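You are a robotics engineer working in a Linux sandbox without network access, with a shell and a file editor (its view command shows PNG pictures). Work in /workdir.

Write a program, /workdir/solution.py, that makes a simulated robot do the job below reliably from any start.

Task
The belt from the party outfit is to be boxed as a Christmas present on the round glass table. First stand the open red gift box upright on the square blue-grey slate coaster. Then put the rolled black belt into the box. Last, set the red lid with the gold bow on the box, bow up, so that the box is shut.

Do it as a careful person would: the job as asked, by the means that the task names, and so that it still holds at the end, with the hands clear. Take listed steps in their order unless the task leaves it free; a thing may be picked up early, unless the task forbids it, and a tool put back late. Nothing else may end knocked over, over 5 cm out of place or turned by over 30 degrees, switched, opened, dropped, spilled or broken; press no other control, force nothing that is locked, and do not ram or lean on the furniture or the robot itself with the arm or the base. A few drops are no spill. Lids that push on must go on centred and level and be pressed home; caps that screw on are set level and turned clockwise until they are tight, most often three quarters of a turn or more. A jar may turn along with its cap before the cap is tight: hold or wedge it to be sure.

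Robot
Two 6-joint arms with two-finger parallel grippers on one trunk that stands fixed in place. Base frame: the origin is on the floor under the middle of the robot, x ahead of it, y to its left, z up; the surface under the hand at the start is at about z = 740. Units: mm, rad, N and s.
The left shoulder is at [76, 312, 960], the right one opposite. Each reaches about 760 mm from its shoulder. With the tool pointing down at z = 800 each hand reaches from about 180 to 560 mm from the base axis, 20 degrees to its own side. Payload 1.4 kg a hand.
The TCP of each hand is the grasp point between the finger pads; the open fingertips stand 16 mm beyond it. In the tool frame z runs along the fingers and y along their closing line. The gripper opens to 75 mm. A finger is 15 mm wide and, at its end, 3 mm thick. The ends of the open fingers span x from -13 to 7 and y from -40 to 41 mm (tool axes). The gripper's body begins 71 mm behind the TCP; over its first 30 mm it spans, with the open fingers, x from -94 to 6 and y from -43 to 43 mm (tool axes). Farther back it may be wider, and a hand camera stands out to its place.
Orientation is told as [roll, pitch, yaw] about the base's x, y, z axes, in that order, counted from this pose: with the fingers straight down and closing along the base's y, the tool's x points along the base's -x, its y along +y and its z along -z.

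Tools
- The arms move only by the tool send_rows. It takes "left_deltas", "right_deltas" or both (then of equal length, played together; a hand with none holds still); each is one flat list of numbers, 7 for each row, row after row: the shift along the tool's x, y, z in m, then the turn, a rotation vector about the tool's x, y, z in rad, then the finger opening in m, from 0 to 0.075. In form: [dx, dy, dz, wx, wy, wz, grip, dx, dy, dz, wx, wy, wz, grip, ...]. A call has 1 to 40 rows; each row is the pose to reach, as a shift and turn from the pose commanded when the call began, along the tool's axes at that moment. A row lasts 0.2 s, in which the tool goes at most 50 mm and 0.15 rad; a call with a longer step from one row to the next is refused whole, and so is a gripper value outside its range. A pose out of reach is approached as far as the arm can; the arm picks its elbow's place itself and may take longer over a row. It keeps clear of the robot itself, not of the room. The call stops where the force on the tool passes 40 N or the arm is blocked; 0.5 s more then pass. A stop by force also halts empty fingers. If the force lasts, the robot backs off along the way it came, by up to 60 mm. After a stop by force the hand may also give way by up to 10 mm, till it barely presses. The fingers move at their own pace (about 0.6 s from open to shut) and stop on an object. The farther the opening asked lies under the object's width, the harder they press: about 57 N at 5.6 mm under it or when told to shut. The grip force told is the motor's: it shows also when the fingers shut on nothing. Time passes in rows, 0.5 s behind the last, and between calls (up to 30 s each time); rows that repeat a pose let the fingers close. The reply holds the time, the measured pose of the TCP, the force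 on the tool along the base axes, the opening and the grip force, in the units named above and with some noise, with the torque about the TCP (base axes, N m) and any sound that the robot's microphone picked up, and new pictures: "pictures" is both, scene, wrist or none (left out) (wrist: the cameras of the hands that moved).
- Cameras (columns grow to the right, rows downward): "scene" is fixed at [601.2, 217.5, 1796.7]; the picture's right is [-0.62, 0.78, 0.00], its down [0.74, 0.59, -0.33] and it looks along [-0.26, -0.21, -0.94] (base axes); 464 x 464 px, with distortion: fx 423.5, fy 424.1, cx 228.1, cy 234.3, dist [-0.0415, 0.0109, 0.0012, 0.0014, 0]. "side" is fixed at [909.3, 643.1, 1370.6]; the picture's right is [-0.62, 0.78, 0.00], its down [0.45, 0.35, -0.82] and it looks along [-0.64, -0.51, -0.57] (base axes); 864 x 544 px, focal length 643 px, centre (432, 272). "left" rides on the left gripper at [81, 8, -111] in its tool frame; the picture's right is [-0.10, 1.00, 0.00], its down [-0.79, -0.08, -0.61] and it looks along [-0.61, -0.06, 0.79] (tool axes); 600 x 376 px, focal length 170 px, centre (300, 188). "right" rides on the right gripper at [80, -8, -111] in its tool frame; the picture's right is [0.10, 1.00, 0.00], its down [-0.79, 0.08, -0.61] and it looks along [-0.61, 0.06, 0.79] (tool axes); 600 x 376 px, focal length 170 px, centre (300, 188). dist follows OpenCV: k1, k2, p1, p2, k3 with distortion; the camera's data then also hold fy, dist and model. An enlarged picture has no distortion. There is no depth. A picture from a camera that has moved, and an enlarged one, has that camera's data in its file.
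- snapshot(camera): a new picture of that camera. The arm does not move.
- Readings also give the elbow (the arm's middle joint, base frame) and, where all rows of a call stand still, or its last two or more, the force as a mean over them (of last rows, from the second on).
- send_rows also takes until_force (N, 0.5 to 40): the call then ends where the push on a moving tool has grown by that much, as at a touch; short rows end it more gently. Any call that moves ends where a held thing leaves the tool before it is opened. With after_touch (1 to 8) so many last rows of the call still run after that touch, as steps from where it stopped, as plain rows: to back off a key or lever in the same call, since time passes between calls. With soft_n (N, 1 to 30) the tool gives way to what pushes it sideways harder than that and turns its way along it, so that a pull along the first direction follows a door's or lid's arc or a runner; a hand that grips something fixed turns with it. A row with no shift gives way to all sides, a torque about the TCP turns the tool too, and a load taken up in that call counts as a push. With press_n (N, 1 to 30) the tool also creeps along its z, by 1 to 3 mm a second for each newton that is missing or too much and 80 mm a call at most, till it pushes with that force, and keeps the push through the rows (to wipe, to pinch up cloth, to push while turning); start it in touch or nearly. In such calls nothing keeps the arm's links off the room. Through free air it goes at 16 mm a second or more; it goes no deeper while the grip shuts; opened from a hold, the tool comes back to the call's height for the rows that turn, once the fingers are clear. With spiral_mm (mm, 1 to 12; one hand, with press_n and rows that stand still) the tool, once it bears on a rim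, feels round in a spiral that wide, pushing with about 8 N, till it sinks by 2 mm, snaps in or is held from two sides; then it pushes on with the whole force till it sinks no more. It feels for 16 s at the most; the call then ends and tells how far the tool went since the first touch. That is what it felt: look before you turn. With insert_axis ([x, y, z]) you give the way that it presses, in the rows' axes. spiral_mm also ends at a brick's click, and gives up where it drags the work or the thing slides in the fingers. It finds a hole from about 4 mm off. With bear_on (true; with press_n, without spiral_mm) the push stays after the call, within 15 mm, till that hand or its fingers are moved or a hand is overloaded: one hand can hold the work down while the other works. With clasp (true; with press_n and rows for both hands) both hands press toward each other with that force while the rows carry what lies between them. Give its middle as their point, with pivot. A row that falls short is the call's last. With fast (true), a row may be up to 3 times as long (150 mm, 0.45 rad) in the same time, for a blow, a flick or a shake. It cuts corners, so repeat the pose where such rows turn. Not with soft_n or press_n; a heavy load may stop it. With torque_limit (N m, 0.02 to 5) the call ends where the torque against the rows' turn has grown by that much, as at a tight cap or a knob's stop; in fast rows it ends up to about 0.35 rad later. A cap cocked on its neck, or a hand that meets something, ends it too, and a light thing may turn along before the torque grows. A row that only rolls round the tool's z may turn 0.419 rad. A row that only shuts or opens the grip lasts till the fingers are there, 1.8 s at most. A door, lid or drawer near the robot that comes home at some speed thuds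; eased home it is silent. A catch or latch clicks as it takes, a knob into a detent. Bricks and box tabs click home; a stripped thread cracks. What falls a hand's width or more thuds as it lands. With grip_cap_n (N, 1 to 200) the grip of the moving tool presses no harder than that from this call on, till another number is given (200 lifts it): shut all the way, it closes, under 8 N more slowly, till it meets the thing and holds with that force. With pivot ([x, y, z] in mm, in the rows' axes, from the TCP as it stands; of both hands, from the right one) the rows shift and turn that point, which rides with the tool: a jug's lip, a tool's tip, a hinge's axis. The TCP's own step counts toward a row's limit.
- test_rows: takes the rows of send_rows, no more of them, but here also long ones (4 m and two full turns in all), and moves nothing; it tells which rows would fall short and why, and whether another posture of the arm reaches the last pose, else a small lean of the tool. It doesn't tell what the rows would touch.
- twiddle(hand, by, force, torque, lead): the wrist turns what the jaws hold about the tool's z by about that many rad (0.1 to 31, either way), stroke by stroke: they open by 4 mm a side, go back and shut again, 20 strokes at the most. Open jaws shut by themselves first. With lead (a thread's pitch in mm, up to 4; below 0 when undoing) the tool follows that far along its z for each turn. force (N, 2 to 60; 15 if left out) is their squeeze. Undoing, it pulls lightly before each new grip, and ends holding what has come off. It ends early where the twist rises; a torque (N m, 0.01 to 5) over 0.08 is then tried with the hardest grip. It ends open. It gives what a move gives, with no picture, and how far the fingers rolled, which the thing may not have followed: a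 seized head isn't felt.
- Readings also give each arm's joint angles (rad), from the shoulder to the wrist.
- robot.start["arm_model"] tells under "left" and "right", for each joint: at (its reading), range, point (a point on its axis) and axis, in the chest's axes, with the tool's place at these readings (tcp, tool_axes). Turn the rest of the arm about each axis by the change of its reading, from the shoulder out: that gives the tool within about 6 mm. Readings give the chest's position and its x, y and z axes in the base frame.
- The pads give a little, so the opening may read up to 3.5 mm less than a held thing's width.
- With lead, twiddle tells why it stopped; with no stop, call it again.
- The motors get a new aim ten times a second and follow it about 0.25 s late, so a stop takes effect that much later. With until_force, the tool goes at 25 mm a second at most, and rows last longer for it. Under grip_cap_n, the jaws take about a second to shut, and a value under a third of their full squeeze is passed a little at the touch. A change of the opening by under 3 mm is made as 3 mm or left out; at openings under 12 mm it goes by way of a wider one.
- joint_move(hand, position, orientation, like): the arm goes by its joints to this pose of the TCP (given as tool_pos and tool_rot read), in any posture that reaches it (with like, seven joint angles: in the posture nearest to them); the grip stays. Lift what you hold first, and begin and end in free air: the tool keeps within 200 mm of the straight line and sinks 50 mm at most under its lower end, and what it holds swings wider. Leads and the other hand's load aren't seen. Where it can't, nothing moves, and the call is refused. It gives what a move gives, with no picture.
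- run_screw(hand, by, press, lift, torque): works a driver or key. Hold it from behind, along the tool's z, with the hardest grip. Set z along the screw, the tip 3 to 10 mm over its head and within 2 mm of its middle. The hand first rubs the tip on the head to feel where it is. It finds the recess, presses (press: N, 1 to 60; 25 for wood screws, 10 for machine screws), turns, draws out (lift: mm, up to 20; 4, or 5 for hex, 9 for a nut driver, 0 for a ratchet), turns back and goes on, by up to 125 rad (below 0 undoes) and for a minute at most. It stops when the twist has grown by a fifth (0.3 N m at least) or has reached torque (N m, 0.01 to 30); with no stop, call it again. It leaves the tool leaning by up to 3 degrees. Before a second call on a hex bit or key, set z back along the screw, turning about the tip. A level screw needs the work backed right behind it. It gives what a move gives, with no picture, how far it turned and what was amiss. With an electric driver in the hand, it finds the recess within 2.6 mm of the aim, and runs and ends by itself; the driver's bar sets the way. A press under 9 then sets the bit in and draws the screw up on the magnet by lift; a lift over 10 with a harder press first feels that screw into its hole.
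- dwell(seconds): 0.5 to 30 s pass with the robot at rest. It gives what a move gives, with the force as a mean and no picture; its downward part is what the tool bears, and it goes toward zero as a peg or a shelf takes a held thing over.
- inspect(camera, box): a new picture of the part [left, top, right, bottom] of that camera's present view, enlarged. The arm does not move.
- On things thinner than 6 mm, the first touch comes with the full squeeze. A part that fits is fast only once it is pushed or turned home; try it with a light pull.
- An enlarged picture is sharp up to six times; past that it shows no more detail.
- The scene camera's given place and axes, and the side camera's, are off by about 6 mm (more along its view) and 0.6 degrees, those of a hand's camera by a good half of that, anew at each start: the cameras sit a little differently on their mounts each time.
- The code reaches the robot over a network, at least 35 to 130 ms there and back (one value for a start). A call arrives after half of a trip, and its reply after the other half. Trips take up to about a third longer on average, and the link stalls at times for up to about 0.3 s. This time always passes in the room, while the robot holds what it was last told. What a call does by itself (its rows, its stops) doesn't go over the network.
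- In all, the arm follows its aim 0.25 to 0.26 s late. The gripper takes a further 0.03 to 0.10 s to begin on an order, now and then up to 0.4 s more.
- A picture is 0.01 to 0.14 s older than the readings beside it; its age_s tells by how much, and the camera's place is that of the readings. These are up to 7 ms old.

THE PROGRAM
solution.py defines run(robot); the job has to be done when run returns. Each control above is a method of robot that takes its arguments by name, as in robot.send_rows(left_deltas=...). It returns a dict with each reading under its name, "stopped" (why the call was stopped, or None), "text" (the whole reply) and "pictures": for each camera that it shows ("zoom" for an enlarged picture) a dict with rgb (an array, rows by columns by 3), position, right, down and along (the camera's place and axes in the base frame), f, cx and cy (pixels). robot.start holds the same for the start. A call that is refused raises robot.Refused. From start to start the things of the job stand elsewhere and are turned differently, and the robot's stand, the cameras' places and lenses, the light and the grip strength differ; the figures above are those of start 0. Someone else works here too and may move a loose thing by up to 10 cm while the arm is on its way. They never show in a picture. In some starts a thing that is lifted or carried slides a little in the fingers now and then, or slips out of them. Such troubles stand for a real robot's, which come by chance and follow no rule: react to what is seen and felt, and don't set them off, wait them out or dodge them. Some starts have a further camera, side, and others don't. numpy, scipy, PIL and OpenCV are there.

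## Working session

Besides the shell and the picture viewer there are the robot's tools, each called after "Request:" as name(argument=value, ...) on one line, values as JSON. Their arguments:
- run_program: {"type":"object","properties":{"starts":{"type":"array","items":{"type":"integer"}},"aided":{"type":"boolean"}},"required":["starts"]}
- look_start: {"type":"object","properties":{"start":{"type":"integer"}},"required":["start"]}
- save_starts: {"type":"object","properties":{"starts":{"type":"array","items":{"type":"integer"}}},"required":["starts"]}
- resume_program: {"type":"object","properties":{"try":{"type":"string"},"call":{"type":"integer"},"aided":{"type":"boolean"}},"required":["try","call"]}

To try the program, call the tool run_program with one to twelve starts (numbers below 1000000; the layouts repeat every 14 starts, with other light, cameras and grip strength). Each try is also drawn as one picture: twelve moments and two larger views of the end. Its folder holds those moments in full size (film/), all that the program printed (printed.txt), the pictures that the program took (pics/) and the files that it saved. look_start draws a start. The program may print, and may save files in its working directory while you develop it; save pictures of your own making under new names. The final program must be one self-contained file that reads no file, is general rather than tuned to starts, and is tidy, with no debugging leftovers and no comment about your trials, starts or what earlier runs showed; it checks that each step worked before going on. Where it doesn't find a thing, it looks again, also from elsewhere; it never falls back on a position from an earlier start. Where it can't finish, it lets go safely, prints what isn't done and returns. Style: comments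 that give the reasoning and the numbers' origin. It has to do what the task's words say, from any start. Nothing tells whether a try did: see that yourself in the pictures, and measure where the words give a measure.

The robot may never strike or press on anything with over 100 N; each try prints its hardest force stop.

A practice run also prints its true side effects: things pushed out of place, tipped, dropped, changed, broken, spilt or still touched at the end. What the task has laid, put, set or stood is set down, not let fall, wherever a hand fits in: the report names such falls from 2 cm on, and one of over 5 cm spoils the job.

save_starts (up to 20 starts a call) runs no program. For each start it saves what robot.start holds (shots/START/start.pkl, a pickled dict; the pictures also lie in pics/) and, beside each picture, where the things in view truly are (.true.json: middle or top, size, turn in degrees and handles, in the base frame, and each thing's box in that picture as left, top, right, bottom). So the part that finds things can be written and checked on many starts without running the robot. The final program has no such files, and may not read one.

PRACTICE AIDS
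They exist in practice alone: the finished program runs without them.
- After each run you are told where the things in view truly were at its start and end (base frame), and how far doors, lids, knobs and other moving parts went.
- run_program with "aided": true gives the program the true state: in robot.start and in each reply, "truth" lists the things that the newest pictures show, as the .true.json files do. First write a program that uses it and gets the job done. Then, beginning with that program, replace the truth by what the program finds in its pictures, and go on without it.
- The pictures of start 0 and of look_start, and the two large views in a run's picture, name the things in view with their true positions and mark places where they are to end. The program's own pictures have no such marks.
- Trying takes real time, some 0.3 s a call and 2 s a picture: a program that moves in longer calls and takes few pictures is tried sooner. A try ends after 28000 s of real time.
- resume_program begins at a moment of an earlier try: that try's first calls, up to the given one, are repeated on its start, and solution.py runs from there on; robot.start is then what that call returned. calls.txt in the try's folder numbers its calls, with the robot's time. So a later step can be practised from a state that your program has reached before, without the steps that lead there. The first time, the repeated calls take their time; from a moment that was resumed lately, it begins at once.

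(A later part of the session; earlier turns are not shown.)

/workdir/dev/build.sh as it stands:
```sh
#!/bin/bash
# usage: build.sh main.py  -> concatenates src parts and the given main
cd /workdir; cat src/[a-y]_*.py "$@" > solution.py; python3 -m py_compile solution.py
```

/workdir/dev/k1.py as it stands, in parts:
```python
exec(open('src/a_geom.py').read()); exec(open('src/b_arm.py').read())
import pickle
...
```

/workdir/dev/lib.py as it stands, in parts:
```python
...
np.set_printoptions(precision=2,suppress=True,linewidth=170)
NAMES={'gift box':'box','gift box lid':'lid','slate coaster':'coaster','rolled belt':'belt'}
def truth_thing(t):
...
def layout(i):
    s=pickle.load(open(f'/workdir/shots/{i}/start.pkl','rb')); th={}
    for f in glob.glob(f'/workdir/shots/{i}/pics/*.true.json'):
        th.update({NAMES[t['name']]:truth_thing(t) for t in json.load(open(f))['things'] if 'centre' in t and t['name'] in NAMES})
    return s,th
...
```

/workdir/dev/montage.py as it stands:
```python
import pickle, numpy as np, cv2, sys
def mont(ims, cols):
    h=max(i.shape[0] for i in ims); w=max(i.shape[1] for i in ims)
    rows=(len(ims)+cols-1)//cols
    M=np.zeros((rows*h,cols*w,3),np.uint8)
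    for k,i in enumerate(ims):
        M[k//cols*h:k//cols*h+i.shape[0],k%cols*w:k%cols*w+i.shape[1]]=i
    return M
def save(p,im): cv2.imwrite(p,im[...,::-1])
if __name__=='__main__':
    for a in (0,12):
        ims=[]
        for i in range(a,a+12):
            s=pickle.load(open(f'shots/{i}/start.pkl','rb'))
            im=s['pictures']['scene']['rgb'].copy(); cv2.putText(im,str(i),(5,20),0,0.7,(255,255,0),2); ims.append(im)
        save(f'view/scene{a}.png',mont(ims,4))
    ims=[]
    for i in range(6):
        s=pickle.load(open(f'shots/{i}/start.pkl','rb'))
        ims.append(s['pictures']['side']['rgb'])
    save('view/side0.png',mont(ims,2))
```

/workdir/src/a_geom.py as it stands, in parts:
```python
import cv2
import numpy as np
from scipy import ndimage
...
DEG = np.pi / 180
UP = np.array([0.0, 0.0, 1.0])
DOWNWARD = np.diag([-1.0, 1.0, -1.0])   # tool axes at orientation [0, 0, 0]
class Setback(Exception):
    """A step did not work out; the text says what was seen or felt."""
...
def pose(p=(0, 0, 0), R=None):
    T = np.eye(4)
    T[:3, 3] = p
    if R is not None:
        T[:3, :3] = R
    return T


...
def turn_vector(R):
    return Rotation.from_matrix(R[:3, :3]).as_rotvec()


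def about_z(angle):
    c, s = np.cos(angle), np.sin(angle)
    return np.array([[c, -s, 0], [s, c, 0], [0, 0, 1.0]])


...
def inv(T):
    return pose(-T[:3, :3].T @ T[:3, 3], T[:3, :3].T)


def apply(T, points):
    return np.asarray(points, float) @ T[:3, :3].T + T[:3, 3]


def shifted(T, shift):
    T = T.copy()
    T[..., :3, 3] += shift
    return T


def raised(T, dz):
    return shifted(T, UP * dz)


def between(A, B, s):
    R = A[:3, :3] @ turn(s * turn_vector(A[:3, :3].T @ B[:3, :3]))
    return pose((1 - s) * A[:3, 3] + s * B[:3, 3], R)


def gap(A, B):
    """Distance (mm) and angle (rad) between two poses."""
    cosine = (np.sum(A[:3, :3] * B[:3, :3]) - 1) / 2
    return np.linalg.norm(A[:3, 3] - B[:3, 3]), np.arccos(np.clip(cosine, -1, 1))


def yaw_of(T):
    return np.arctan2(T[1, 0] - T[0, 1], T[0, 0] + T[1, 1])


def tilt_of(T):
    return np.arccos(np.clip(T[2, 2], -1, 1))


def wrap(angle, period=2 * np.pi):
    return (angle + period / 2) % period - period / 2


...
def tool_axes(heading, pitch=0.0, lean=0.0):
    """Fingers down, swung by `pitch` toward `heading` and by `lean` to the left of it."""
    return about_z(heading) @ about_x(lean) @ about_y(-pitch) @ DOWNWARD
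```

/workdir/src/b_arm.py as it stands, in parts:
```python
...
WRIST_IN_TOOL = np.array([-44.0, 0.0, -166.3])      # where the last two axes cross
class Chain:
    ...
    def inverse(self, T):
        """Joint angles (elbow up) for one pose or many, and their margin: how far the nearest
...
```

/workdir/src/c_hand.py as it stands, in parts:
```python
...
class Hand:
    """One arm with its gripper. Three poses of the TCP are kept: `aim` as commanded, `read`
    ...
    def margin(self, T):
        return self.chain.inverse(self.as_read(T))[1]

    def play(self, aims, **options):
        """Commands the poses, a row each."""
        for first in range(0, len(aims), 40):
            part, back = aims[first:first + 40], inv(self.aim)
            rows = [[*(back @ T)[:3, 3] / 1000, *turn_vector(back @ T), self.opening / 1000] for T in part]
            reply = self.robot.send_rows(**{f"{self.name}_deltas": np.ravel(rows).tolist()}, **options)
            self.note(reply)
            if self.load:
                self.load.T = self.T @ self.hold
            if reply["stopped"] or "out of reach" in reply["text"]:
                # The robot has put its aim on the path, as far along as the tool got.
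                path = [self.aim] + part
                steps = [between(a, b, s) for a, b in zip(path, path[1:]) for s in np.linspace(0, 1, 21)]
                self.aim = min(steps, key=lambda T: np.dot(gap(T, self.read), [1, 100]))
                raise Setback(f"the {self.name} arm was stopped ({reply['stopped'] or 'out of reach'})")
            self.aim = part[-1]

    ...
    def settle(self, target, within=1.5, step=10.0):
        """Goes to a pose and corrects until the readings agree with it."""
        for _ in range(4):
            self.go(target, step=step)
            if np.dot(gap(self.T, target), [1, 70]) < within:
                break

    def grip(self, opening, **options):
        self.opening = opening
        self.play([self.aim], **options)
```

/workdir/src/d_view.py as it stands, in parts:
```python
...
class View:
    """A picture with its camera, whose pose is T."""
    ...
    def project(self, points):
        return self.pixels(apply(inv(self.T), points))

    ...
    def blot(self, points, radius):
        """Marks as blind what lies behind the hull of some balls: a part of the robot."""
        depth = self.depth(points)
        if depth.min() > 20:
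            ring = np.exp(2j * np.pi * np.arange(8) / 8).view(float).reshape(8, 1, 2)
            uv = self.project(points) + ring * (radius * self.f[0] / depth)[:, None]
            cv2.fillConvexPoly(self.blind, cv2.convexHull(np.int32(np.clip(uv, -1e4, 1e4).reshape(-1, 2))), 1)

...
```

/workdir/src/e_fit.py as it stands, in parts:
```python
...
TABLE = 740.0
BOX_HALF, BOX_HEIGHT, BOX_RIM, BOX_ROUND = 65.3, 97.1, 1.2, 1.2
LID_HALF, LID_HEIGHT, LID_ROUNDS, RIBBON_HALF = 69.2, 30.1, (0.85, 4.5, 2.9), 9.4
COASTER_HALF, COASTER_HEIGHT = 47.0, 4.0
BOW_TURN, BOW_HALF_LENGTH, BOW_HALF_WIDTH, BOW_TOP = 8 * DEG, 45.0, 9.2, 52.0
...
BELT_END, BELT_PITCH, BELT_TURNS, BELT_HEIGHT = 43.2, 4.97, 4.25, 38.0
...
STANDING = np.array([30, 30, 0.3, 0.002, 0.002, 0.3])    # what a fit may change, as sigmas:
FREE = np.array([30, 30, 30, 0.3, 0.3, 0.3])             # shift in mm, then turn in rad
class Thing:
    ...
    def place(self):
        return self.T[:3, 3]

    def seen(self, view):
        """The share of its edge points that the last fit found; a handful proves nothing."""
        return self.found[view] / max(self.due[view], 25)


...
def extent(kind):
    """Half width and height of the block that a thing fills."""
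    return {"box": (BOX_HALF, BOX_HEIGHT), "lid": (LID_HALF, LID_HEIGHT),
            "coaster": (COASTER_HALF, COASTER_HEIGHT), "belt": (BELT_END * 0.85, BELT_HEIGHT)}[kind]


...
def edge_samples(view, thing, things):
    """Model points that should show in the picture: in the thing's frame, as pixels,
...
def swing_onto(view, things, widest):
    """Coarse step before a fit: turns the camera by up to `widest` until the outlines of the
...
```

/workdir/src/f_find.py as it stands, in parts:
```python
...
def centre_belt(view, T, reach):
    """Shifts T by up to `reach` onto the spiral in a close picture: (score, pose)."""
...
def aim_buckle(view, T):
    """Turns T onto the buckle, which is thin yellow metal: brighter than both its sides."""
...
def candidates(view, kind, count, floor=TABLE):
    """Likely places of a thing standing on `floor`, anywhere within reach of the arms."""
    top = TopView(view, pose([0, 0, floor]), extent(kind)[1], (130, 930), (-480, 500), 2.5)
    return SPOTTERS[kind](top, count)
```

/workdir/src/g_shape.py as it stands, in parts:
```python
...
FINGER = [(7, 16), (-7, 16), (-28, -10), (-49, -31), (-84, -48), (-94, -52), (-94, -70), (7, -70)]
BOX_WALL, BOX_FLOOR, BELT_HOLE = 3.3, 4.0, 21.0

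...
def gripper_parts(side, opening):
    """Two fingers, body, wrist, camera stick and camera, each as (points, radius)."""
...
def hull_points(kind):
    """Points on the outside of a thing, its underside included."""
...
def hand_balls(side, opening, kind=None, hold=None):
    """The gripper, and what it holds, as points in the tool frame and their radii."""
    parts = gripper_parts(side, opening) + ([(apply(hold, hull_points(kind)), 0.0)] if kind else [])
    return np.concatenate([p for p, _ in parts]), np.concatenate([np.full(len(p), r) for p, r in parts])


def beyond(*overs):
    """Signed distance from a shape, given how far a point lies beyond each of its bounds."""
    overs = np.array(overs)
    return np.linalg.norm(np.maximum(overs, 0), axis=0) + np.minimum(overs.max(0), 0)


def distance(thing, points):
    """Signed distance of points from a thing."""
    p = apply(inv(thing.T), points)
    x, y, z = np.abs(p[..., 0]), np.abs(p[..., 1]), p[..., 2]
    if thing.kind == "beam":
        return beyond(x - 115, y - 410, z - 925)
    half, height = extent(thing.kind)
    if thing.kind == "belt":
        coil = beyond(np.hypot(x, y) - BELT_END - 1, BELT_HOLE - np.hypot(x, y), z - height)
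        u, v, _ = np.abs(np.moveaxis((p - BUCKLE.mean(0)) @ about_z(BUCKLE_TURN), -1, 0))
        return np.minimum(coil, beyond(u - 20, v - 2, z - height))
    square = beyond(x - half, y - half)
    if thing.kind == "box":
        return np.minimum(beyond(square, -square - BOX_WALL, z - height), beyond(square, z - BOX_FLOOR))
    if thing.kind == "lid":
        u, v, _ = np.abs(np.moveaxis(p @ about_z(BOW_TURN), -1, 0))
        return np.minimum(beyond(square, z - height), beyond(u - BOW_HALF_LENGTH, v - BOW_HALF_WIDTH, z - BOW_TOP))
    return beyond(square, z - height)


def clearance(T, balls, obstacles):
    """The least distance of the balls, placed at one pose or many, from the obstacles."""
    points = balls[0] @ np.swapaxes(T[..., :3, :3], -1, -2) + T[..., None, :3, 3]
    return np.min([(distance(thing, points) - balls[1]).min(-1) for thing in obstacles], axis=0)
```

```bash
cd /workdir && python3 - <<'EOF'
s=open('src/g_shape.py').read()
s=s.replace('''    if thing.kind == "beam":
        return beyond(x - 115, y - 410, z - 925)
''','''    if thing.kind == "table":
        return z
    if thing.kind == "beam":
        return beyond(x - 115, y - 410, z - 925)
''')
s+='''

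# The robot's own beam, which carries the arms, counts as solid down to the floor.
FIXTURES = [Thing("table", pose([0, 0, TABLE])), Thing("beam", pose())]
'''
open('src/g_shape.py','w').write(s)
s=open('src/a_geom.py').read()
s=s.replace('import cv2\n','from collections import namedtuple\n\nimport cv2\n')
s=s.replace('''    return shifted(T, UP * dz)''','''    return shifted(T, np.multiply.outer(dz, UP))''')
s=s.replace('''    T = T.copy()
    T[..., :3, 3] += shift
    return T
''','''    return T + np.einsum("...i,ij,k->...jk", np.asarray(shift, float), np.eye(3, 4), np.eye(4)[3])
''')
open('src/a_geom.py','w').write(s)
EOF
cat > src/h_plan.py <<'EOF'

# ---------------------------------------------------------------- choosing grips and ways

# Finger openings (mm): on the way to a thing, with it held, and to let go of it.
OPEN = {"box": 44.0, "belt": 52.0, "lid": 75.0}
HELD = {"box": 3.0, "belt": 21.0, "lid": 18.0}
LOOSE = {"box": 30.0, "belt": 36.0, "lid": 50.0}
HOVER = 55.0        # this far over a grip, the fingertips are 20 to 35 mm over the thing
PITCHES = np.arange(15, 61, 5) * DEG

# `take` is the tool in the thing's frame before the fingers shut, `hold` after; `seat` is
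# where the thing is to go.
Move = namedtuple("Move", "cost hand take hold seat")


def grips(kind):
    """All ways to hold a thing, as (take, hold, cost). Pitching the fingers forward lengthens
    the reach, but brings the hand's camera down toward the table."""
    for pitch in PITCHES:
        awkward = ((pitch - 25 * DEG) / (45 * DEG)) ** 2
        for back in (pose(), pose(R=about_z(np.pi))):
            if kind == "box":
                # One finger inside, one outside a wall, 12 mm down. Away from the wall's
                # middle the box hangs on the pads' friction, so that is second choice.
                for wall in range(4):
                    middle = pose(R=about_z(wall * np.pi / 2)) @ pose([0, BOX_HALF - BOX_WALL / 2, BOX_HEIGHT - 12])
                    for early in (0, 12, 24):
                        T = middle @ back @ pose([-early, 0, 0], tool_axes(0, pitch))
                        yield T, T, awkward + early / 40
            elif kind == "belt":
                # One finger in the hole, one outside, beside the buckle: with the buckle in a
                # corner of the box, only there is room for the outer finger.
                for angle in np.array([-65, -55, -45, 25, 35, 45, 55, 65]) * DEG:
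                    outer = BELT_END + 1.3 + BELT_PITCH * (angle % -(2 * np.pi)) / (2 * np.pi)
                    wall = pose(R=about_z(angle)) @ pose([outer - 9, 0, BELT_HEIGHT - 3], about_z(np.pi / 2))
                    T = wall @ back @ pose([-4, 0, 0], tool_axes(0, pitch))
                    yield T, T, awkward
            else:
                # Across the bow, the fingertips 3 mm over the lid. Taken askew, the lid turns
                # on the glass until the bow lies along the pads.
                height = LID_HEIGHT + 3 + 16 * np.cos(pitch) + 7 * np.sin(pitch)
                for early in (0, 10, 20):
                    spot = pose(R=about_z(BOW_TURN)) @ back @ pose([-early, 0, height])
                    tool = pose([-8 * np.sin(pitch), 0, 0], tool_axes(0, pitch))
                    for skew in np.arange(-40, 41, 10) * DEG:
                        yield spot @ pose(R=about_z(skew)) @ tool, spot @ tool, awkward + early / 40 + (skew / 0.6) ** 2


def strain(margin):
    """Cost of a joint margin. The hand's own error eats up to 0.2 rad of it."""
    return np.where(margin > 0.02, (0.15 / (np.abs(margin) + 0.05)) ** 2, np.inf)


def crowding(room):
    """Cost of a clearance; under 4 mm the shapes, which are points 8 mm apart, may cross."""
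    return np.where(room > 4, (9 / np.maximum(room, 1)) ** 2, np.inf)


def moves(hand, thing, others, seats, rise):
    """The ways for one hand to bring a thing to one of the seats (pose, cost), cheapest first.
    The hand must be able to rise by `rise` over the seat."""
    takes, holds, cost = map(np.array, zip(*grips(thing.kind)))
    poses, seat_cost = map(np.array, zip(*seats))
    at = thing.T @ takes
    cost = cost + strain(np.minimum(hand.margin(at), hand.margin(raised(at, HOVER))))
    balls = hand_balls(hand.side, OPEN[thing.kind])
    for k in np.flatnonzero(np.isfinite(cost)):
        # The thing itself is tried 6 mm lower, as the fingertips are meant to come close to the lid.
        cost[k] += crowding(min(clearance(at[k], balls, others + FIXTURES), clearance(raised(at[k], 6), balls, [thing])))
    keep = np.isfinite(cost)
    takes, holds, at = takes[keep], holds[keep], poses[None] @ holds[keep, None]
    cost = cost[keep, None] + seat_cost + strain(np.minimum(hand.margin(at), hand.margin(raised(at, rise))))
    # Clearance at the seat is slow to work out, so it is added only while it can still matter.
    balls, found = hand_balls(hand.side, LOOSE[thing.kind]), []
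    for g, s in zip(*np.unravel_index(np.argsort(cost, axis=None)[:np.isfinite(cost).sum()], cost.shape)):
        if len(found) >= 5 and cost[g, s] > found[4].cost:
            break
        extra = crowding(clearance(at[g, s], balls, others + FIXTURES))
        if np.isfinite(extra):
            found = sorted(found + [Move(cost[g, s] + extra, hand, takes[g], holds[g], poses[s])], key=lambda m: m.cost)[:5]
    return found


def route(hand, start, end, balls, obstacles):
    """Poses from start to end, as low as the obstacles allow, or None. The wrist goes round
    the arm's foot, where it stays within reach, and a level load stays level."""
    def polar(T):
        x, y, z = apply(T, WRIST_IN_TOOL) - hand.chain.base
        heading = yaw_of(T[:3, :3] @ DOWNWARD)
        return np.array([np.hypot(x, y), np.arctan2(y, x), z, wrap(heading - np.arctan2(y, x))]), pose(R=about_z(-heading)) @ T

    (a, A), (b, B) = polar(start), polar(end)
    steps = np.linspace(0, 1, 3 + int(max(gap(start, end)[0], 200 * abs(a[3] - b[3])) / 15))
    spacing, lifts = max(gap(start, end)[0], 60) / len(steps), np.arange(0, 200, 10.0)
    least = min(0.02, hand.margin(start), hand.margin(end)) - 0.02
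    ways = []
    for bulge in (0, -50, 50, -100):
        path = []
        for s in steps:
            radius, azimuth, height, heading = a + s * (b - a) + [bulge * np.sin(np.pi * s), 0, 0, 0]
            R = about_z(azimuth + heading) @ between(A, B, s)[:3, :3]
            path.append(pose(hand.chain.base + about_z(azimuth) @ [radius, 0, height] - R @ WRIST_IN_TOOL, R))
        room = np.array([clearance(raised(T, lifts), (balls[0][::2], balls[1][::2]), obstacles) for T in path])
        for wanted in (24, 16, 8):
            need = np.where(room < wanted, lifts + 10, 0).max(1)
            need = np.max(need - 1.2 * spacing * np.abs(np.subtract.outer(*[np.arange(len(steps))] * 2)), axis=1)
            lifted = raised(np.array(path), need)
            if need.max() <= lifts[-1] and hand.margin(lifted).min() > least:
                ways.append((need.max() + 0.4 * abs(bulge) + 8 * (24 - wanted), list(lifted) + [end]))
                break
        if ways and ways[-1][0] <= 20:
            break
    return min(ways, key=lambda way: way[0])[1] if ways else None


def room_for(kind, T, others):
    """Cost of the distance between a thing at T and the others."""
    points = hull_points(kind)
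    return crowding(clearance(T, (points, 0), others + FIXTURES[1:]) / 2)


def seats_on_coaster(things, hands):
    """The box may stand turned any way. The right arm has to reach into it and over it later,
    which from afar it can only do along a wall."""
    coaster = things["coaster"]
    x, y, _ = coaster.place - hands["right"].chain.base
    far = np.clip((np.hypot(x, y) - 400) / 150, 0.2, 1.5)
    others = [things[kind] for kind in ("belt", "lid") if kind in things]
    for yaw in np.arange(0, 360, 7.5) * DEG:
        T = pose([*coaster.place[:2], TABLE + COASTER_HEIGHT], about_z(np.arctan2(y, x) + yaw))
        yield T, far * np.sin(2 * yaw) ** 2 + room_for("box", T, others)


def seats_in_box(box):
    """With its buckle the belt is as long as the box is wide inside, so the buckle must point
    into a corner, and the coil lie a little off the middle toward the opposite one."""
    top = hull_points("belt")
    top = top[top[:, 2] > 0]
    for corner in range(4):
        for turned in np.array([-15, 0, 15]) * DEG:
            for x in (-12, -8, -4):
                for y in (-12, -8, -4):
                    T = box.T @ pose(R=about_z(corner * np.pi / 2)) @ pose([x, y, BOX_FLOOR], about_z(42 * DEG + turned))
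                    yield T, crowding(clearance(T, (top, 0), [box]))


def seats_on_box(box):
    for side in range(4):
        yield box.T @ pose([0, 0, BOX_HEIGHT - LID_DEPTH], about_z(side * np.pi / 2)), 0.0
EOF
sed -i 's/^BOX_WALL, BOX_FLOOR, BELT_HOLE = 3.3, 4.0, 21.0/BOX_WALL, BOX_FLOOR, BELT_HOLE, LID_DEPTH = 3.3, 4.0, 21.0, 27.0/' src/g_shape.py
cat > dev/h2.py <<'EOF'
exec(open('/workdir/dev/lib.py').read())
from multiprocessing import Pool
cv2.setNumThreads(1)
class Rb: pass
RISE={'box':45,'belt':108,'lid':45}
def desc(m,th):
    h=m.hand; T=th.T@m.take; P=m.seat@m.hold
    q,m1=h.chain.inverse(T); q2,m2=h.chain.inverse(P)
    return f"{h.name[0]} c{m.cost:.1f} p{np.arccos(-T[2,2])/DEG:.0f} h{wrap(yaw_of(T[:3,:3]@DOWNWARD)-q[0])/DEG:.0f}>{wrap(yaw_of(P[:3,:3]@DOWNWARD)-q2[0])/DEG:.0f} m{m1:.2f}/{m2:.2f} sk{gap(m.take,m.hold)[1]/DEG:.0f}"
def one(i):
    s,th=layout(i); r=Rb(); r.start=s
    hands={n:Hand(r,n) for n in ('left','right')}
    out=f'{i:2d}'
    for kind in ('box','belt','lid'):
        t0=time.time()
        seats=list({'box':lambda:seats_on_coaster(th,hands),'belt':lambda:seats_in_box(th['box']),'lid':lambda:seats_on_box(th['box'])}[kind]())
        others=[t for k,t in th.items() if k!=kind]
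        ms=sorted([m for h in hands.values() for m in moves(h,th[kind],others,seats,RISE[kind])],key=lambda m:m.cost)
        if not ms: out+=f' | {kind} NONE'; continue
        m=ms[0]; t1=time.time()
        a=raised(th[kind].T@m.take,25); b=raised(m.seat@m.hold,RISE[kind]-(20 if kind=='box' else 0))
        w=route(m.hand,a,b,hand_balls(m.hand.side,HELD[kind],kind,inv(m.hold)),others+FIXTURES)
        out+=f' | {kind} {desc(m,th[kind])} '+(f'up{max(T[2,3] for T in w)-a[2,3]:.0f}' if w else 'NOWAY')+f' {t1-t0:.1f}+{time.time()-t1:.1f}s'
        th[kind].T=m.seat
    return out
with Pool(2) as P:
    for o in P.imap(one,range(14)): print(o)
EOF
python3 dev/h2.py
```

```text
 0 | box l c0.3 p30 h3>-27 m0.83/1.08 sk0 up13 0.1+0.0s | belt r c5.0 p30 h19>-12 m0.43/0.60 sk0 up108 0.3+0.1s | lid r c1.2 p35 h62>9 m0.97/0.63 sk0 up110 0.1+0.1s
 1 | box l c0.3 p25 h-7>8 m0.98/0.95 sk0 up13 0.1+0.0s | belt r c5.2 p25 h59>5 m1.07/1.07 sk0 up106 0.6+0.0s | lid r c1.3 p40 h-39>10 m0.45/1.25 sk0 up109 0.1+0.1s
 2 | box l c0.3 p30 h-44>-11 m1.00/1.24 sk0 up13 0.1+0.0s | belt r c4.8 p30 h6>-12 m1.01/0.83 sk0 up110 0.3+0.1s | lid r c1.9 p60 h20>11 m0.34/1.06 sk10 up110 0.0+0.1s
 3 | box l c0.3 p25 h28>3 m0.98/1.03 sk0 up13 0.1+0.0s | belt r c5.2 p25 h29>4 m0.75/0.85 sk0 up107 0.6+0.0s | lid l c2.1 p60 h-22>30 m0.26/0.50 sk10 up110 0.0+0.1s
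 4 | box l c0.3 p25 h46>-20 m1.01/0.74 sk0 up13 0.1+0.0s | belt r c5.0 p30 h19>-12 m0.39/0.69 sk0 up109 0.3+0.1s | lid l c1.6 p45 h-26>2 m0.44/0.36 sk10 up110 0.1+0.1s
 5 | box l c0.4 p30 h7>-22 m0.98/1.20 sk0 up32 0.1+0.0s | belt r c4.8 p30 h-50>-12 m0.83/0.94 sk0 up110 0.3+0.1s | lid r c1.2 p35 h28>9 m0.58/0.98 sk0 up109 0.1+0.0s
 6 | box l c0.3 p25 h-36>10 m1.10/1.14 sk0 up13 0.1+0.0s | belt r c5.2 p25 h-73>5 m0.58/1.01 sk0 up110 0.7+0.1s | lid r c1.1 p30 h-2>9 m0.89/1.09 sk0 up110 0.1+0.1s
 7 | box l c0.3 p25 h-11>4 m1.11/0.73 sk0 up13 0.1+0.0s | belt r c4.9 p30 h-65>-12 m0.94/0.70 sk0 up108 0.3+0.1s | lid l c1.5 p45 h27>0 m0.52/0.42 sk10 up110 0.1+0.1s
 8 | box l c0.6 p45 h44>83 m0.59/0.61 sk0 up13 0.0+0.0s | belt l c5.9 p30 h42>69 m0.34/0.90 sk0 up108 0.3+0.1s | lid r c1.6 p50 h-13>10 m0.39/0.64 sk0 up110 0.0+0.1s
 9 | box l c0.3 p25 h6>-19 m1.03/0.67 sk0 up13 0.1+0.0s | belt l c4.9 p30 h-21>80 m0.53/0.69 sk0 up108 0.4+0.1s | lid l c1.4 p40 h-13>4 m0.54/0.40 sk0 up109 0.1+0.1s
10 | box l c0.3 p30 h-16>-5 m0.66/0.92 sk0 up13 0.1+0.0s | belt r c4.9 p30 h69>-12 m0.91/0.68 sk0 up110 0.4+0.1s | lid r c2.3 p60 h11>11 m0.29/1.11 sk10 up110 0.0+0.1s
11 | box l c0.3 p25 h-5>-27 m0.80/0.81 sk0 up13 0.1+0.0s | belt l c4.8 p30 h29>71 m0.79/0.85 sk0 up110 0.5+0.1s | lid r c1.3 p40 h-29>9 m0.82/0.63 sk0 up110 0.1+0.1s
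12 | box l c0.7 p45 h-13>1 m0.42/0.54 sk0 up13 0.0+0.0s | belt r c5.3 p25 h40>5 m0.40/0.76 sk0 up110 0.4+0.1s | lid r c1.3 p30 h80>9 m0.66/0.70 sk10 up110 0.1+0.1s
13 | box l c0.5 p45 h13>-34 m0.65/1.04 sk0 up13 0.0+0.0s | belt r c6.5 p30 h42>6 m0.72/0.45 sk0 up108 0.2+0.1s | lid r c1.3 p40 h48>9 m0.98/0.64 sk0 up110 0.1+0.1s
```

```bash
cd /workdir && cat > dev/h3.py <<'EOF'
exec(open('/workdir/dev/lib.py').read())
class Rb: pass
s,th=layout(0); r=Rb(); r.start=s
hands={n:Hand(r,n) for n in ('left','right')}
box=Thing('box',pose([400,50,744],about_z(np.arctan2(350,340))))
seats=list(seats_in_box(box))
for T,c in seats[:27]: print((inv(box.T)@T)[:2,3],round(yaw_of(inv(box.T)@T)/DEG),round(9/np.sqrt(c),1))
for m in moves(hands['right'],th['belt'],[box],seats,108):
    P=m.seat@m.hold
    print(round(m.cost,2),m.hold[:3,3],np.arccos(-P[2,2])/DEG,(inv(box.T)@m.seat)[:2,3],yaw_of(inv(box.T)@m.seat)/DEG,(inv(box.T)@P)[:3,3],yaw_of(inv(box.T)@P)/DEG)
    for p,rad in gripper_parts(-1,36):
        d=distance(box,apply(P,p))-rad; print('    ',round(d.min(),1),p[d.argmin()])
EOF
python3 dev/h3.py
```

```text
[-12. -12.] 27 5.5
[-12.  -8.] 27 5.5
[-12.  -4.] 27 5.5
[ -8. -12.] 27 0.0
[-8. -8.] 27 0.0
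[-8. -4.] 27 0.0
[ -4. -12.] 27 0.0
[-4. -8.] 27 0.0
[-4. -4.] 27 0.0
[-12. -12.] 42 7.0
[-12.  -8.] 42 8.3
[-12.  -4.] 42 8.3
[ -8. -12.] 42 7.0
[-8. -8.] 42 11.0
[-8. -4.] 42 9.9
[ -4. -12.] 42 7.0
[-4. -8.] 42 10.1
[-4. -4.] 42 9.9
[-12. -12.] 57 5.4
[-12.  -8.] 57 0.0
[-12.  -4.] 57 0.0
[ -8. -12.] 57 5.4
[-8. -8.] 57 0.0
[-8. -4.] 57 0.0
[ -4. -12.] 57 5.4
[-4. -8.] 57 0.0
[-4. -4.] 57 0.0
4.89 [27.7  14.51 35.  ] 29.99999999999999 [ 8. 12.] -138.0 [ -2.87 -17.32  39.  ] -13.00000000000004
     6.3 [-56.   -32.12 -34.4 ]
     17.6 [ 7. 18. 16.]
     9.0 [  6.   -43.   -77.75]
     39.2 [ -44.    0. -115.]
     23.7 [  24.6   -3.2 -115.8]
     48.8 [  84   -8 -114]
4.89 [27.7  14.51 35.  ] 29.99999999999999 [12. 12.] -138.0 [  1.13 -17.32  39.  ] -13.00000000000004
     6.3 [-56.   -32.12 -34.4 ]
     17.6 [ 7. 18. 16.]
     10.8 [ -2.33 -43.   -70.  ]
     41.4 [ -44.    0. -115.]
     21.7 [  34.5   -4.  -115.5]
     44.8 [  84   -8 -114]
4.93 [27.7  14.51 35.  ] 29.99999999999999 [ 4. 12.] -138.0 [ -6.87 -17.32  39.  ] -13.00000000000004
     6.3 [-56.   -32.12 -34.4 ]
     17.6 [ 7. 18. 16.]
     6.3 [  6. -43. -70.]
     37.1 [ -44.    0. -115.]
     25.7 [  24.6   -3.2 -115.8]
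     52.8 [  84   -8 -114]
5.27 [27.7  14.51 35.  ] 29.99999999999999 [-12.  12.] -48.000000000000014 [17.32  1.13 39.  ] 76.99999999999991
     6.3 [-56.   -32.12 -34.4 ]
     17.6 [ 7. 18. 16.]
     10.8 [ -2.33 -43.   -70.  ]
     41.4 [ -44.    0. -115.]
     21.7 [  34.5   -4.  -115.5]
     44.8 [  84   -8 -114]
5.31 [27.7  14.51 35.  ] 29.99999999999999 [-12.   8.] -48.000000000000014 [17.32 -2.87 39.  ] 76.99999999999991
     6.3 [-56.   -32.12 -34.4 ]
     17.6 [ 7. 18. 16.]
     9.0 [  6.   -43.   -77.75]
     39.2 [ -44.    0. -115.]
     23.7 [  24.6   -3.2 -115.8]
     48.8 [  84   -8 -114]
```

```bash
cd /workdir && python3 - <<'EOF'
s=open('src/h_plan.py').read()
s=s.replace('np.array([-15, 0, 15]) * DEG','np.array([-6, 0, 6]) * DEG').replace('for x in (-12, -8, -4)','for x in (-11, -8, -5)').replace('for y in (-12, -8, -4)','for y in (-11, -8, -5)').replace('42 * DEG + turned','43 * DEG + turned')
s=s.replace('"belt": 36.0, "lid": 50.0','"belt": 32.0, "lid": 50.0')
s=s.replace('''HOVER = 55.0 ''','''# How far the hand rises from a seat: clear of the box's rim, its inside, or the bow.
RISE = {"box": 45.0, "belt": 108.0, "lid": 45.0}
HOVER = 55.0 ''')
s=s.replace('def moves(hand, thing, others, seats, rise):','def moves(hand, thing, others, seats):').replace('''cheapest first.
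    The hand must be able to rise by `rise` over the seat."""''','''cheapest first."""''').replace('raised(at, rise)','raised(at, RISE[thing.kind])')
open('src/h_plan.py','w').write(s)
EOF
sed -i 's/,seats,RISE\[kind\])/,seats)/' dev/h2.py
cat > src/i_room.py <<'EOF'

# ---------------------------------------------------------------- looking

# What a fit may change (shifts in mm, then turns in rad), from the errors the manual gives.
CAMERA_ERROR = np.array([7, 7, 10, 0.012, 0.012, 0.012])
HAND_ERROR = np.array([15, 15, 15, 0.08, 0.08, 0.08])
NUDGE = np.array([3, 3, 0.3, 0.002, 0.002, 0.03])
ROUGH = np.array([30, 30, 10, 0.015, 0.015, 0.3])
# The share of a thing's edge points that must be found to believe in it.
BELIEF = {"box": 0.6, "lid": 0.6, "coaster": 0.6, "belt": 0.45}


class Room:
    """What is known of the things, and the ways to find out more. All places are those that
    the scene camera gives; the hands are placed against the things by their own cameras."""

    def __init__(self, robot):
        self.robot, self.things = robot, {}
        self.hands = {name: Hand(robot, name) for name in ("left", "right")}
        self.lenses = {name: View(picture) for name, picture in robot.start["pictures"].items()}
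        for name, hand in self.hands.items():
            hand.mount = inv(hand.read) @ self.lenses[name].T

    def others(self, *left_out):
        return [thing for thing in self.things.values() if thing not in left_out]

    def picture(self, camera, *subjects):
        """A new picture, enlarged on the subjects if there are any, with the robot blotted out."""
        lens = self.lenses[camera]
        if camera in self.hands:
            lens.T = self.hands[camera].T @ self.hands[camera].mount
        if subjects:
            points = np.concatenate([apply(thing.T, 1.2 * hull_points(thing.kind) - 3 * UP) for thing in subjects])
            uv = np.clip(lens.project(points), 0, [lens.wide, lens.height])
            low, high = np.floor(uv.min(0)), np.ceil(uv.max(0))
            if (high - low).min() < 12:
                return self.picture(camera)
            view = View(self.robot.inspect(camera=camera, box=[int(x) for x in (*low, *high)])["pictures"]["zoom"])
        else:
            view = View(self.robot.snapshot(camera=camera)["pictures"][camera])
        view.T = lens.T
        for hand in self.hands.values():
            parts = gripper_parts(hand.side, hand.width)
            if hand.name == camera:
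                for points, _ in parts[:2]:
                    view.blot(apply(hand.T, points), 3.0)
                continue
            for points, radius in parts:
                view.blot(apply(hand.T, points), radius + 8.0)
            joints = hand.chain.joints(hand.chain.inverse(hand.read)[0]) + hand.shift
            for k in range(3):
                view.blot(joints[k:k + 2], 45.0)
        return view

    def examine(self, kind, T, camera="scene"):
        """Takes a close look for a thing near T. Gives it, with the picture, if it is there."""
        thing = Thing(kind, T)
        view = self.picture(camera, thing)
        if kind == "belt":
            score, T = centre_belt(view, T, 22)
            if score < 0.2:
                return None, view
            guesses = [aim_buckle(view, T)]
        else:
            guesses = [T, T @ pose(R=about_z(np.pi / 2))][:2 if kind == "lid" else 1]
        tried = [Thing(kind, guess) for guess in guesses]
        for thing in tried:
            in_front = [other for other in self.things.values() if other.kind != kind]
            fit([view], [thing] + in_front, [([thing], ROUGH)], (12, 8, 5, 3, 1.5, 1))
        thing = max(tried, key=lambda t: t.seen(view))
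        return (thing if thing.seen(view) > BELIEF[kind] else None), view

    def search(self, kind, wide, camera="scene"):
        """Examines the likeliest places in a picture of the whole table."""
        taken = [other for other in self.things.values() if other.kind not in (kind, "coaster")]
        for _, T in candidates(wide, kind, 5):
            if all(np.hypot(*(T[:2, 3] - other.place[:2])) > 55 for other in taken):
                thing, view = self.examine(kind, T, camera)
                if thing:
                    return thing, view
        return None, None

    def level(self, thing, view):
        """Sets a thing flat on what it stands on, keeping it on its edges in the picture."""
        box, coaster, floor = self.things.get("box"), self.things.get("coaster"), TABLE
        if thing.kind == "belt" and box and np.abs(apply(inv(box.T), thing.place)[:2]).max() < 40:
            floor = box.place[2] + BOX_FLOOR
        elif thing.kind != "coaster" and coaster and np.abs(apply(inv(coaster.T), thing.place)[:2]).max() < COASTER_HALF:
            floor = TABLE + COASTER_HEIGHT
        ray = apply(thing.T, UP * extent(thing.kind)[1]) - view.T[:3, 3]
        thing.T = pose(thing.place + ray * (floor - thing.place[2]) / ray[2], about_z(yaw_of(thing.T)))
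        fit([view], [thing] + self.others(thing), [([thing], STANDING)], (3, 1.5, 1))

    def survey(self):
        """Finds all four things for the first time. Their known sizes, and that they stand on
        one level top, also correct the scene camera's pose."""
        wide, views = self.picture("scene"), []
        for kind in ("lid", "box", "belt", "coaster"):
            thing, view = self.search(kind, wide)
            if thing:
                self.things[kind] = thing
                self.level(thing, view)
                views.append(view)
        things = self.others()
        fit(views, things, [([self.lenses["scene"]] + views, CAMERA_ERROR)] + [([t], STANDING) for t in things], (2, 1.5, 1))

    def refind(self, kind):
        """Looks where the thing was, and failing that, all over the table."""
        thing, view = self.examine(kind, self.things.pop(kind).T) if kind in self.things else (None, None)
        if not thing:
            thing, view = self.search(kind, self.picture("scene"))
        if not thing:
            raise Setback(f"the {kind} is not to be seen")
        self.things[kind] = thing
        self.level(thing, view)
        return thing

    def sight(self, hand, target, widest=5 * DEG):
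        """Places the hand against the target and its neighbours by the hand's own camera."""
        tcp, before = Thing("hand", hand.T), (hand.T, target.T)
        load = [hand.load] if hand.load else []
        things = [t for t in self.others() if t.kind != "belt" or t in (target, hand.load)]
        squares = [t for t in things if t.kind != "belt"]
        wide = self.picture(hand.name)
        swing_onto(wide, [t for t in squares if t not in load], widest)
        tcp.T = wide.T @ inv(hand.mount)
        if load:
            hand.load.T = tcp.T @ hand.hold
        fit([wide], squares, [([tcp, wide] + load, HAND_ERROR)], (12, 8, 5, 3, 2))
        hand.T = tcp.T
        close = self.picture(hand.name, target)
        if target.kind == "belt":
            # The spiral's lines only match at the right scale, so several heights are tried.
            _, T = max((centre_belt(close, raised(target.T, dz), 28) for dz in range(-12, 13, 4)), key=lambda m: m[0])
            for member in (tcp, wide, close):
                member.T = shifted(member.T, target.place - T[:3, 3])
        fit([wide, close], things, [([tcp, wide, close] + load, HAND_ERROR), ([target], NUDGE)], (4, 2.5, 1.5, 1))
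        far, turned = gap(tcp.T, hand.read)
        if target.seen(close) < 0.8 * BELIEF[target.kind] or far > 45 or turned > 10 * DEG:
            hand.T, target.T = before
            raise Setback(f"the {target.kind} is not where it was")
        hand.T = tcp.T

    def check_load(self, hand):
        """Measures how the held thing sits in the fingers; it may have slid or be gone."""
        load, before = hand.load, hand.load.T
        view = self.picture(hand.name, load)
        if load.kind == "belt":
            load.T = centre_belt(view, load.T, 12)[1]
        fit([view], [load], [([load], FREE)], (12, 8, 5, 3, 2, 1.5, 1))
        if load.seen(view) < 0.6 * BELIEF[load.kind] or gap(before, load.T)[0] > 20 or hand.width < HELD[load.kind] - 8:
            load.T, hand.load = before, None
            raise Setback(f"the {load.kind} is not in the fingers")
        hand.hold = inv(hand.T) @ load.T

    def watch_load(self, hand):
        """Places the hand by where the scene camera sees its load."""
        tcp, load = Thing("hand", hand.T), hand.load
        view = self.picture("scene", load)
        fit([view], self.others(), [([tcp, load], HAND_ERROR / 2)], (16, 10, 6, 3, 1.5, 1))
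        if load.seen(view) > 0.5:
            hand.T = tcp.T
        load.T = hand.T @ hand.hold
EOF
cat > src/j_job.py <<'EOF'

# ---------------------------------------------------------------- handling

class Job(Room):

    def travel(self, hand, end, step=35.0):
        load = (hand.load.kind, hand.hold) if hand.load else ()
        balls = hand_balls(hand.side, hand.width, *load)
        path = route(hand, hand.T, end, balls, self.others(hand.load) + FIXTURES)
        if path is None:
            raise Setback(f"the {hand.name} hand has no free way")
        hand.go(*path, step=step)

    def park(self, hand):
        """Takes the hand out beside the beam, where it hides nothing from the scene camera."""
        spot = shifted(pose([190, hand.side * 440, 990], tool_axes(hand.side * 0.7, 0.1)) @ hand.twist, hand.shift)
        if gap(hand.T, spot)[0] > 20:
            self.travel(hand, spot, 45.0)

    def choose(self, thing, seats, hands):
        """The cheapest move for which there is also a free way."""
        others = self.others(thing)
        for move in sorted((m for hand in hands for m in moves(hand, thing, others, seats)), key=lambda m: m.cost):
            balls = hand_balls(move.hand.side, HELD[thing.kind], thing.kind, inv(move.hold))
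            start, end = raised(thing.T @ move.take, 25), raised(move.seat @ move.hold, RISE[thing.kind])
            if route(move.hand, start, end, balls, others + FIXTURES):
                return move
        raise Setback(f"no hand can bring the {thing.kind} to its place")

    def pick(self, thing, seats):
        """Takes a thing in a way that lets it be put on one of the seats."""
        move = self.choose(thing, seats, self.hands.values())
        hand = move.hand
        hand.opening = OPEN[thing.kind]
        self.travel(hand, raised(thing.T @ move.take, HOVER))
        self.sight(hand, thing, 12 * DEG)
        # Now that the hand's error is known, another grip may suit it better.
        move = self.choose(thing, seats, [hand])
        if gap(hand.T, raised(thing.T @ move.take, HOVER))[1] > 10 * DEG:
            self.travel(hand, raised(thing.T @ move.take, HOVER))
            self.sight(hand, thing)
        # A last look comes just over the thing, as someone may have moved it meanwhile.
        hand.go(raised(thing.T @ move.take, HOVER - 5), raised(thing.T @ move.take, HOVER - 18))
        self.sight(hand, thing, 3 * DEG)
        take = thing.T @ move.take
        hand.go(raised(take, HOVER - 22), take)
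        hand.settle(take, 2.5)
        if gap(hand.T, take)[0] > 6:
            raise Setback(f"the fingers did not get down beside the {thing.kind}")
        hand.grip(0.0)
        hand.load, hand.hold = thing, inv(move.hold)
        thing.T = hand.T @ hand.hold
        self.check_load(hand)
        hand.go(raised(hand.T, 25))
        self.check_load(hand)
        return move

    def let_go(self, hand):
        kind = hand.load.kind
        hand.load = None
        hand.grip(LOOSE[kind])
        hand.go(raised(hand.T, RISE[kind]))

    def stand_box(self):
        box, coaster = self.refind("box"), self.refind("coaster")
        move = self.pick(box, list(seats_on_coaster(self.things, self.hands)))
        hand = move.hand
        over = raised(move.seat, 25)
        self.travel(hand, over @ inv(hand.hold), 20.0)
        self.check_load(hand)
        self.watch_load(hand)
        hand.settle(raised(move.seat, 12) @ inv(hand.hold))
        self.watch_load(hand)
        hand.go(raised(move.seat, 8) @ inv(hand.hold), raised(move.seat, -4) @ inv(hand.hold), step=5.0)
        self.let_go(hand)
        self.park(hand)
        self.refind("box")

    def pack_belt(self):
        box, belt = self.refind("box"), self.refind("belt")
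        move = self.pick(belt, list(seats_in_box(box)))
        hand, seat = move.hand, inv(box.T) @ move.seat
        self.travel(hand, raised(box.T @ seat, RISE["belt"]) @ inv(hand.hold), 20.0)
        self.check_load(hand)
        self.sight(hand, box)
        for height in (RISE["belt"] - 8, 50):
            hand.settle(raised(box.T @ seat, height) @ inv(hand.hold))
            self.sight(hand, box, 2 * DEG)
        hand.go(raised(box.T @ seat, 42) @ inv(hand.hold), raised(box.T @ seat, -3) @ inv(hand.hold), step=7.0)
        self.let_go(hand)
        self.park(hand)
        self.refind("box")
EOF
cat > dev/spy.py <<'EOF'

import time as _time, traceback as _tb
np.set_printoptions(precision=1,suppress=True,linewidth=190)
NAMES={'gift box':'box','gift box lid':'lid','slate coaster':'coaster','rolled belt':'belt'}
class Spy:
    def __init__(s,robot):
        s._r=robot; s.start=robot.start; s.Refused=robot.Refused; s.truth={}; s.n=0; s.last=None; s._take(robot.start)
    def _take(s,r):
        for t in r.get('truth') or []:
            if 'centre' in t and t['name'] in NAMES: s.truth[NAMES[t['name']]]=t
    def __getattr__(s,k):
        f=getattr(s._r,k)
        def g(**kw):
            r=f(**kw); s.n+=1; s._take(r)
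            if k=='send_rows':
                s.last=r
                if r['stopped'] or 'out of reach' in r['text'] or 'sound' in r['text'].lower() or 'thud' in r['text']: print('   !!',s.n,r['stopped'],[l for l in r['text'].split('\n') if not l.startswith(('left_','right_','chest','time'))])
            return r
        return g
SPY=None
def _draw(view,things,tag):
    im=view.rgb.copy(); im[view.blind>0,2]=im[view.blind>0,2]*.7+60
    im=im.astype(np.uint8).copy()
    for t in things:
        l,uv,n=edge_samples(view,t,things)
        for p in uv: cv2.circle(im,(int((p[0]-.5)*16),int((p[1]-.5)*16)),10,(0,255,0) if t.kind!='lid' else (0,255,255),-1,cv2.LINE_AA,4)
    cv2.putText(im,tag,(4,30),0,0.5,(255,255,0),1)
    cv2.imwrite(f'o{view.n:03d}.jpg',im[...,::-1],[cv2.IMWRITE_JPEG_QUALITY,88])
_pic=Room.picture
def _picture(s,*a,**k):
    v=_pic(s,*a,**k); v.n=SPY.n; return v
Room.picture=_picture
_fit=fit; LAST={}
def fit(views,things,loose,reaches):
    sp=_fit(views,things,loose,reaches)
    LAST['s']=' '.join(f"{t.kind[:3]}:"+'/'.join(f"{t.found[v]}of{t.due[v]}" for v in views) for t in things if sum(t.due.values())>0); LAST['sp']=sp[0]*[1,1,1,57,57,57]
    for v in views: _draw(v,things,_tb.extract_stack()[-2].name)
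    return sp
def _ps(T): return f"{T[:3,3]} y{yaw_of(T)/DEG:.1f} t{tilt_of(T)/DEG:.1f}"
def _tr(kind):
    t=SPY.truth.get(kind); return f"true {t['centre']} y{t['yaw']} t{t['tilt']} foot {t['foot_top_z'][0]}" if t else ''
def _wrap(cls,name,after):
    f=getattr(cls,name)
    def g(s,*a,**k):
        pre=[(x.T.copy(),x.hold) for x in a if isinstance(x,Hand)]
        try: r=f(s,*a,**k)
        except Setback as e: print(f'{SPY.n:3d} {name} SETBACK {e} | {LAST.get("s")}'); raise
        o=after(s,r,a,pre)
        if o: print(f'{SPY.n:3d} {name} {o}')
        return r
    setattr(cls,name,g)
def _E(h,pre): return f"{h.name[0]} dE {h.T[:3,3]-pre[0][0][:3,3]} {gap(h.T,pre[0][0])[1]/DEG:.1f} E {h.shift} {turn_vector(h.twist)/DEG} | {LAST['s']} sp {LAST['sp']}"
_wrap(Room,'examine',lambda s,r,a,p:f"{a[0]} {_ps(r[0].T) if r[0] else 'no '+_ps(a[1])} | {LAST.get('s')}")
_wrap(Room,'refind',lambda s,r,a,p:f"{a[0]} {_ps(r.T)} {_tr(a[0])}")
_wrap(Room,'survey',lambda s,r,a,p:f"{LAST['s']}\n"+'\n'.join(f"      {k} {_ps(t.T)} {_tr(k)}" for k,t in s.things.items()))
_wrap(Room,'sight',lambda s,r,a,p:_E(a[0],p))
_wrap(Room,'watch_load',lambda s,r,a,p:_E(a[0],p)+f" load {_ps(a[0].load.T)} {_tr(a[0].load.kind)}")
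_wrap(Room,'check_load',lambda s,r,a,p:f"d {(inv(p[0][1])@a[0].hold)[:3,3]} {turn_vector(inv(p[0][1])@a[0].hold)/DEG} w{a[0].width} | {LAST['s']} {_ps(a[0].load.T)} {_tr(a[0].load.kind)}")
def _mv(s,m,a,p):
    T=a[0].T@m.take; return f"{a[0].kind} {m.hand.name} c{m.cost:.1f} pitch {np.arccos(-T[2,2])/DEG:.0f} m{m.hand.margin(T):.2f}/{m.hand.margin(m.seat@m.hold):.2f} skew {gap(m.take,m.hold)[1]/DEG:.0f} seat {_ps(m.seat)}"
_wrap(Job,'choose',_mv)
_wrap(Hand,'go',lambda s,r,a,p:f"{s.name[0]} err {s.T[:3,3]-a[-1][:3,3]} {gap(s.T,a[-1])[1]/DEG:.1f} F{s.force}" if VERBOSE else '')
VERBOSE=True
def spied(robot):
    global SPY
    SPY=Spy(robot); return SPY
EOF
cat > dev/m1.py <<'EOF'
def run(robot):
    job=Job(spied(robot))
    try:
        for h in job.hands.values(): job.park(h)
        job.survey()
        job.stand_box()
        job.pack_belt()
    except Setback as e: print('SETBACK',e)
EOF
dev/build.sh dev/spy.py dev/m1.py
```

```text
(no output)
```

Request:
run_program(starts=[0], aided=true)

```text
start 0: the program ran to its end; ended at 62 s after 49 calls; force stops 0; side effects: belt is still touched; picture: runs/009_start0/film.png
truly, at the start (base frame, mm): gift box middle [577.0, 167.0, 788.0], turned -95.0 degrees; slate coaster middle [418.0, 142.0, 742.0], turned -42.0 degrees; rolled belt middle [326.0, -240.0, 759.0], turned -99.0 degrees; gift box top [577.0, 167.0, 744.0], turned -95.0 degrees; gift box lid middle [517.0, -132.0, 766.0], turned 68.0 degrees
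truly, at the end (base frame, mm): gift box middle [418.0, 143.0, 793.0], turned -129.0 degrees; slate coaster middle [418.0, 142.0, 742.0], turned -42.0 degrees; rolled belt middle [345.0, -233.0, 759.0], turned -101.0 degrees; gift box top [418.0, 143.0, 749.0], turned -129.0 degrees; gift box lid middle [517.0, -132.0, 766.0], turned 68.0 degrees
-0.2 -0.4] [-0.  -0.3  0.1] w2.3 | box:120of234 [568.5 171.5 758.9] y85.3 t0.9 true [575.0, 171.0, 806.0] y-95.0 t1 foot 757.0
 24 go l err [-0.   3.1  0.4] 0.7 F[ 2.4 -0.9 -1.3]
 25 check_load d [ 0.2 -0.1 -0.2] [-0.  -0.2  0.2] w2.3 | box:138of234 [414.7 144.9 768.7] y51.6 t0.8 true [419.0, 145.0, 817.0] y-128.0 t1 foot 767.0
 26 watch_load l dE [ 0.5 -0.9 -2.7] 0.6 E [-1.9 -3.8 -1.6] [-0.6  1.2  1.5] | box:173of179 sp [0.4 0.4 1.8 0.4 0.4 0.1] load [414.5 144.  766.3] y51.8 t0.9 true [419.0, 145.0, 817.0] y-128.0 t1 foot 767.0
 27 go l err [-1.1  0.8 -1.7] 0.3 F[-1.6  0.4  0.6]
 28 go l err [-1.5  1.  -2.5] 0.4 F[-4.5  0.4 -0.6]
 29 go l err [-1.1  0.  -0.5] 0.4 F[-4.7  1.4 -2.6]
 30 go l err [0.  1.5 0. ] 0.2 F[ 5.5 -0.7 -1.3]
 31 watch_load l dE [-0.4 -2.  -0.7] 0.2 E [-2.3 -5.8 -2.3] [-0.4  1.2  1.6] | box:176of181 sp [0.4 0.4 1.8 0.4 0.4 0.1] load [413.6 140.4 755.4] y51.2 t0.2 true [418.0, 142.0, 807.0] y-129.0 t0 foot 758.0
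 32 go l err [-0.3  0.8  0.8] 0.2 F[-0.1 -0.3  1.9]
 34 go l err [ 0.  -0.7 -3.4] 0.4 F[-0.4  0.1 -3.8]
 35 go l err [1.  0.2 1.4] 0.8 F[-0.8 -0.5 -4.2]
 36 examine box [413.3 140.9 739.2] y51.0 t0.0 | box:298of304
 36 refind box [413.8 141.3 743.9] y51.0 t0.0 true [418.0, 143.0, 793.0] y-129.0 t0 foot 745.0
 37 examine box [413.3 140.9 739.2] y51.0 t0.0 | box:298of304
 37 refind box [413.8 141.3 743.9] y51.0 t0.0 true [418.0, 143.0, 793.0] y-129.0 t0 foot 745.0
 38 examine belt [ 325.7 -222.9  737.4] y-99.3 t0.2 | bel:171of201
 38 refind belt [ 326.5 -221.7  740. ] y-99.4 t0.0 true [326.0, -240.0, 759.0] y-99.0 t1 foot 739.0
 38 choose belt right c4.0 pitch 30 m0.42/0.62 skew 0 seat [408.4 152.1 747.9] y-86.0 t0.0
 39 go r err [ 0.4 -0.4 -0.7] 0.4 F[-0.5 -0.9  2.8]
 41 sight r dE [-7.2 -0.5 -2.9] 2.4 E [-7.2 -0.5 -2.9] [-2.   1.5 -0. ] | lid:71of104/8of8 box:140of304/0of0 bel:117of208/95of209 sp [1.3 0.9 0.5 0.1 0.2 0.2]
 41 choose belt right c4.0 pitch 30 m0.40/0.61 skew 0 seat [408.4 152.1 747.9] y-86.0 t0.0
 42 go r err [-2.  -0.6 -1.3] 0.3 F[ 0.7 -0.4  2.9]
 44 sight r dE [ 0.2 -2.7  2. ] 0.5 E [-7.  -3.2 -0.8] [-2.   1.9 -0.3] | lid:46of92/10of10 box:159of304/0of0 bel:127of197/122of197 sp [2.2 1.4 0.5 0.1 0.2 0.3]
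 45 go r err [16.9  5.7 13.6] 4.5 F[-1.8 -2.3 12.7]
 46 go r err [16.7  5.  13.3] 4.5 F[-3.  -1.  14.2]
 47 go r err [17.   5.6 12.7] 4.5 F[-6.  -4.  14.4]
 48 go r err [17.1  5.8 12.9] 4.5 F[-3.7 -4.7 13.6]
 49 go r err [17.1  5.6 12.9] 4.6 F[-4.  -2.3 13.8]
SETBACK the fingers did not get down beside the belt
```

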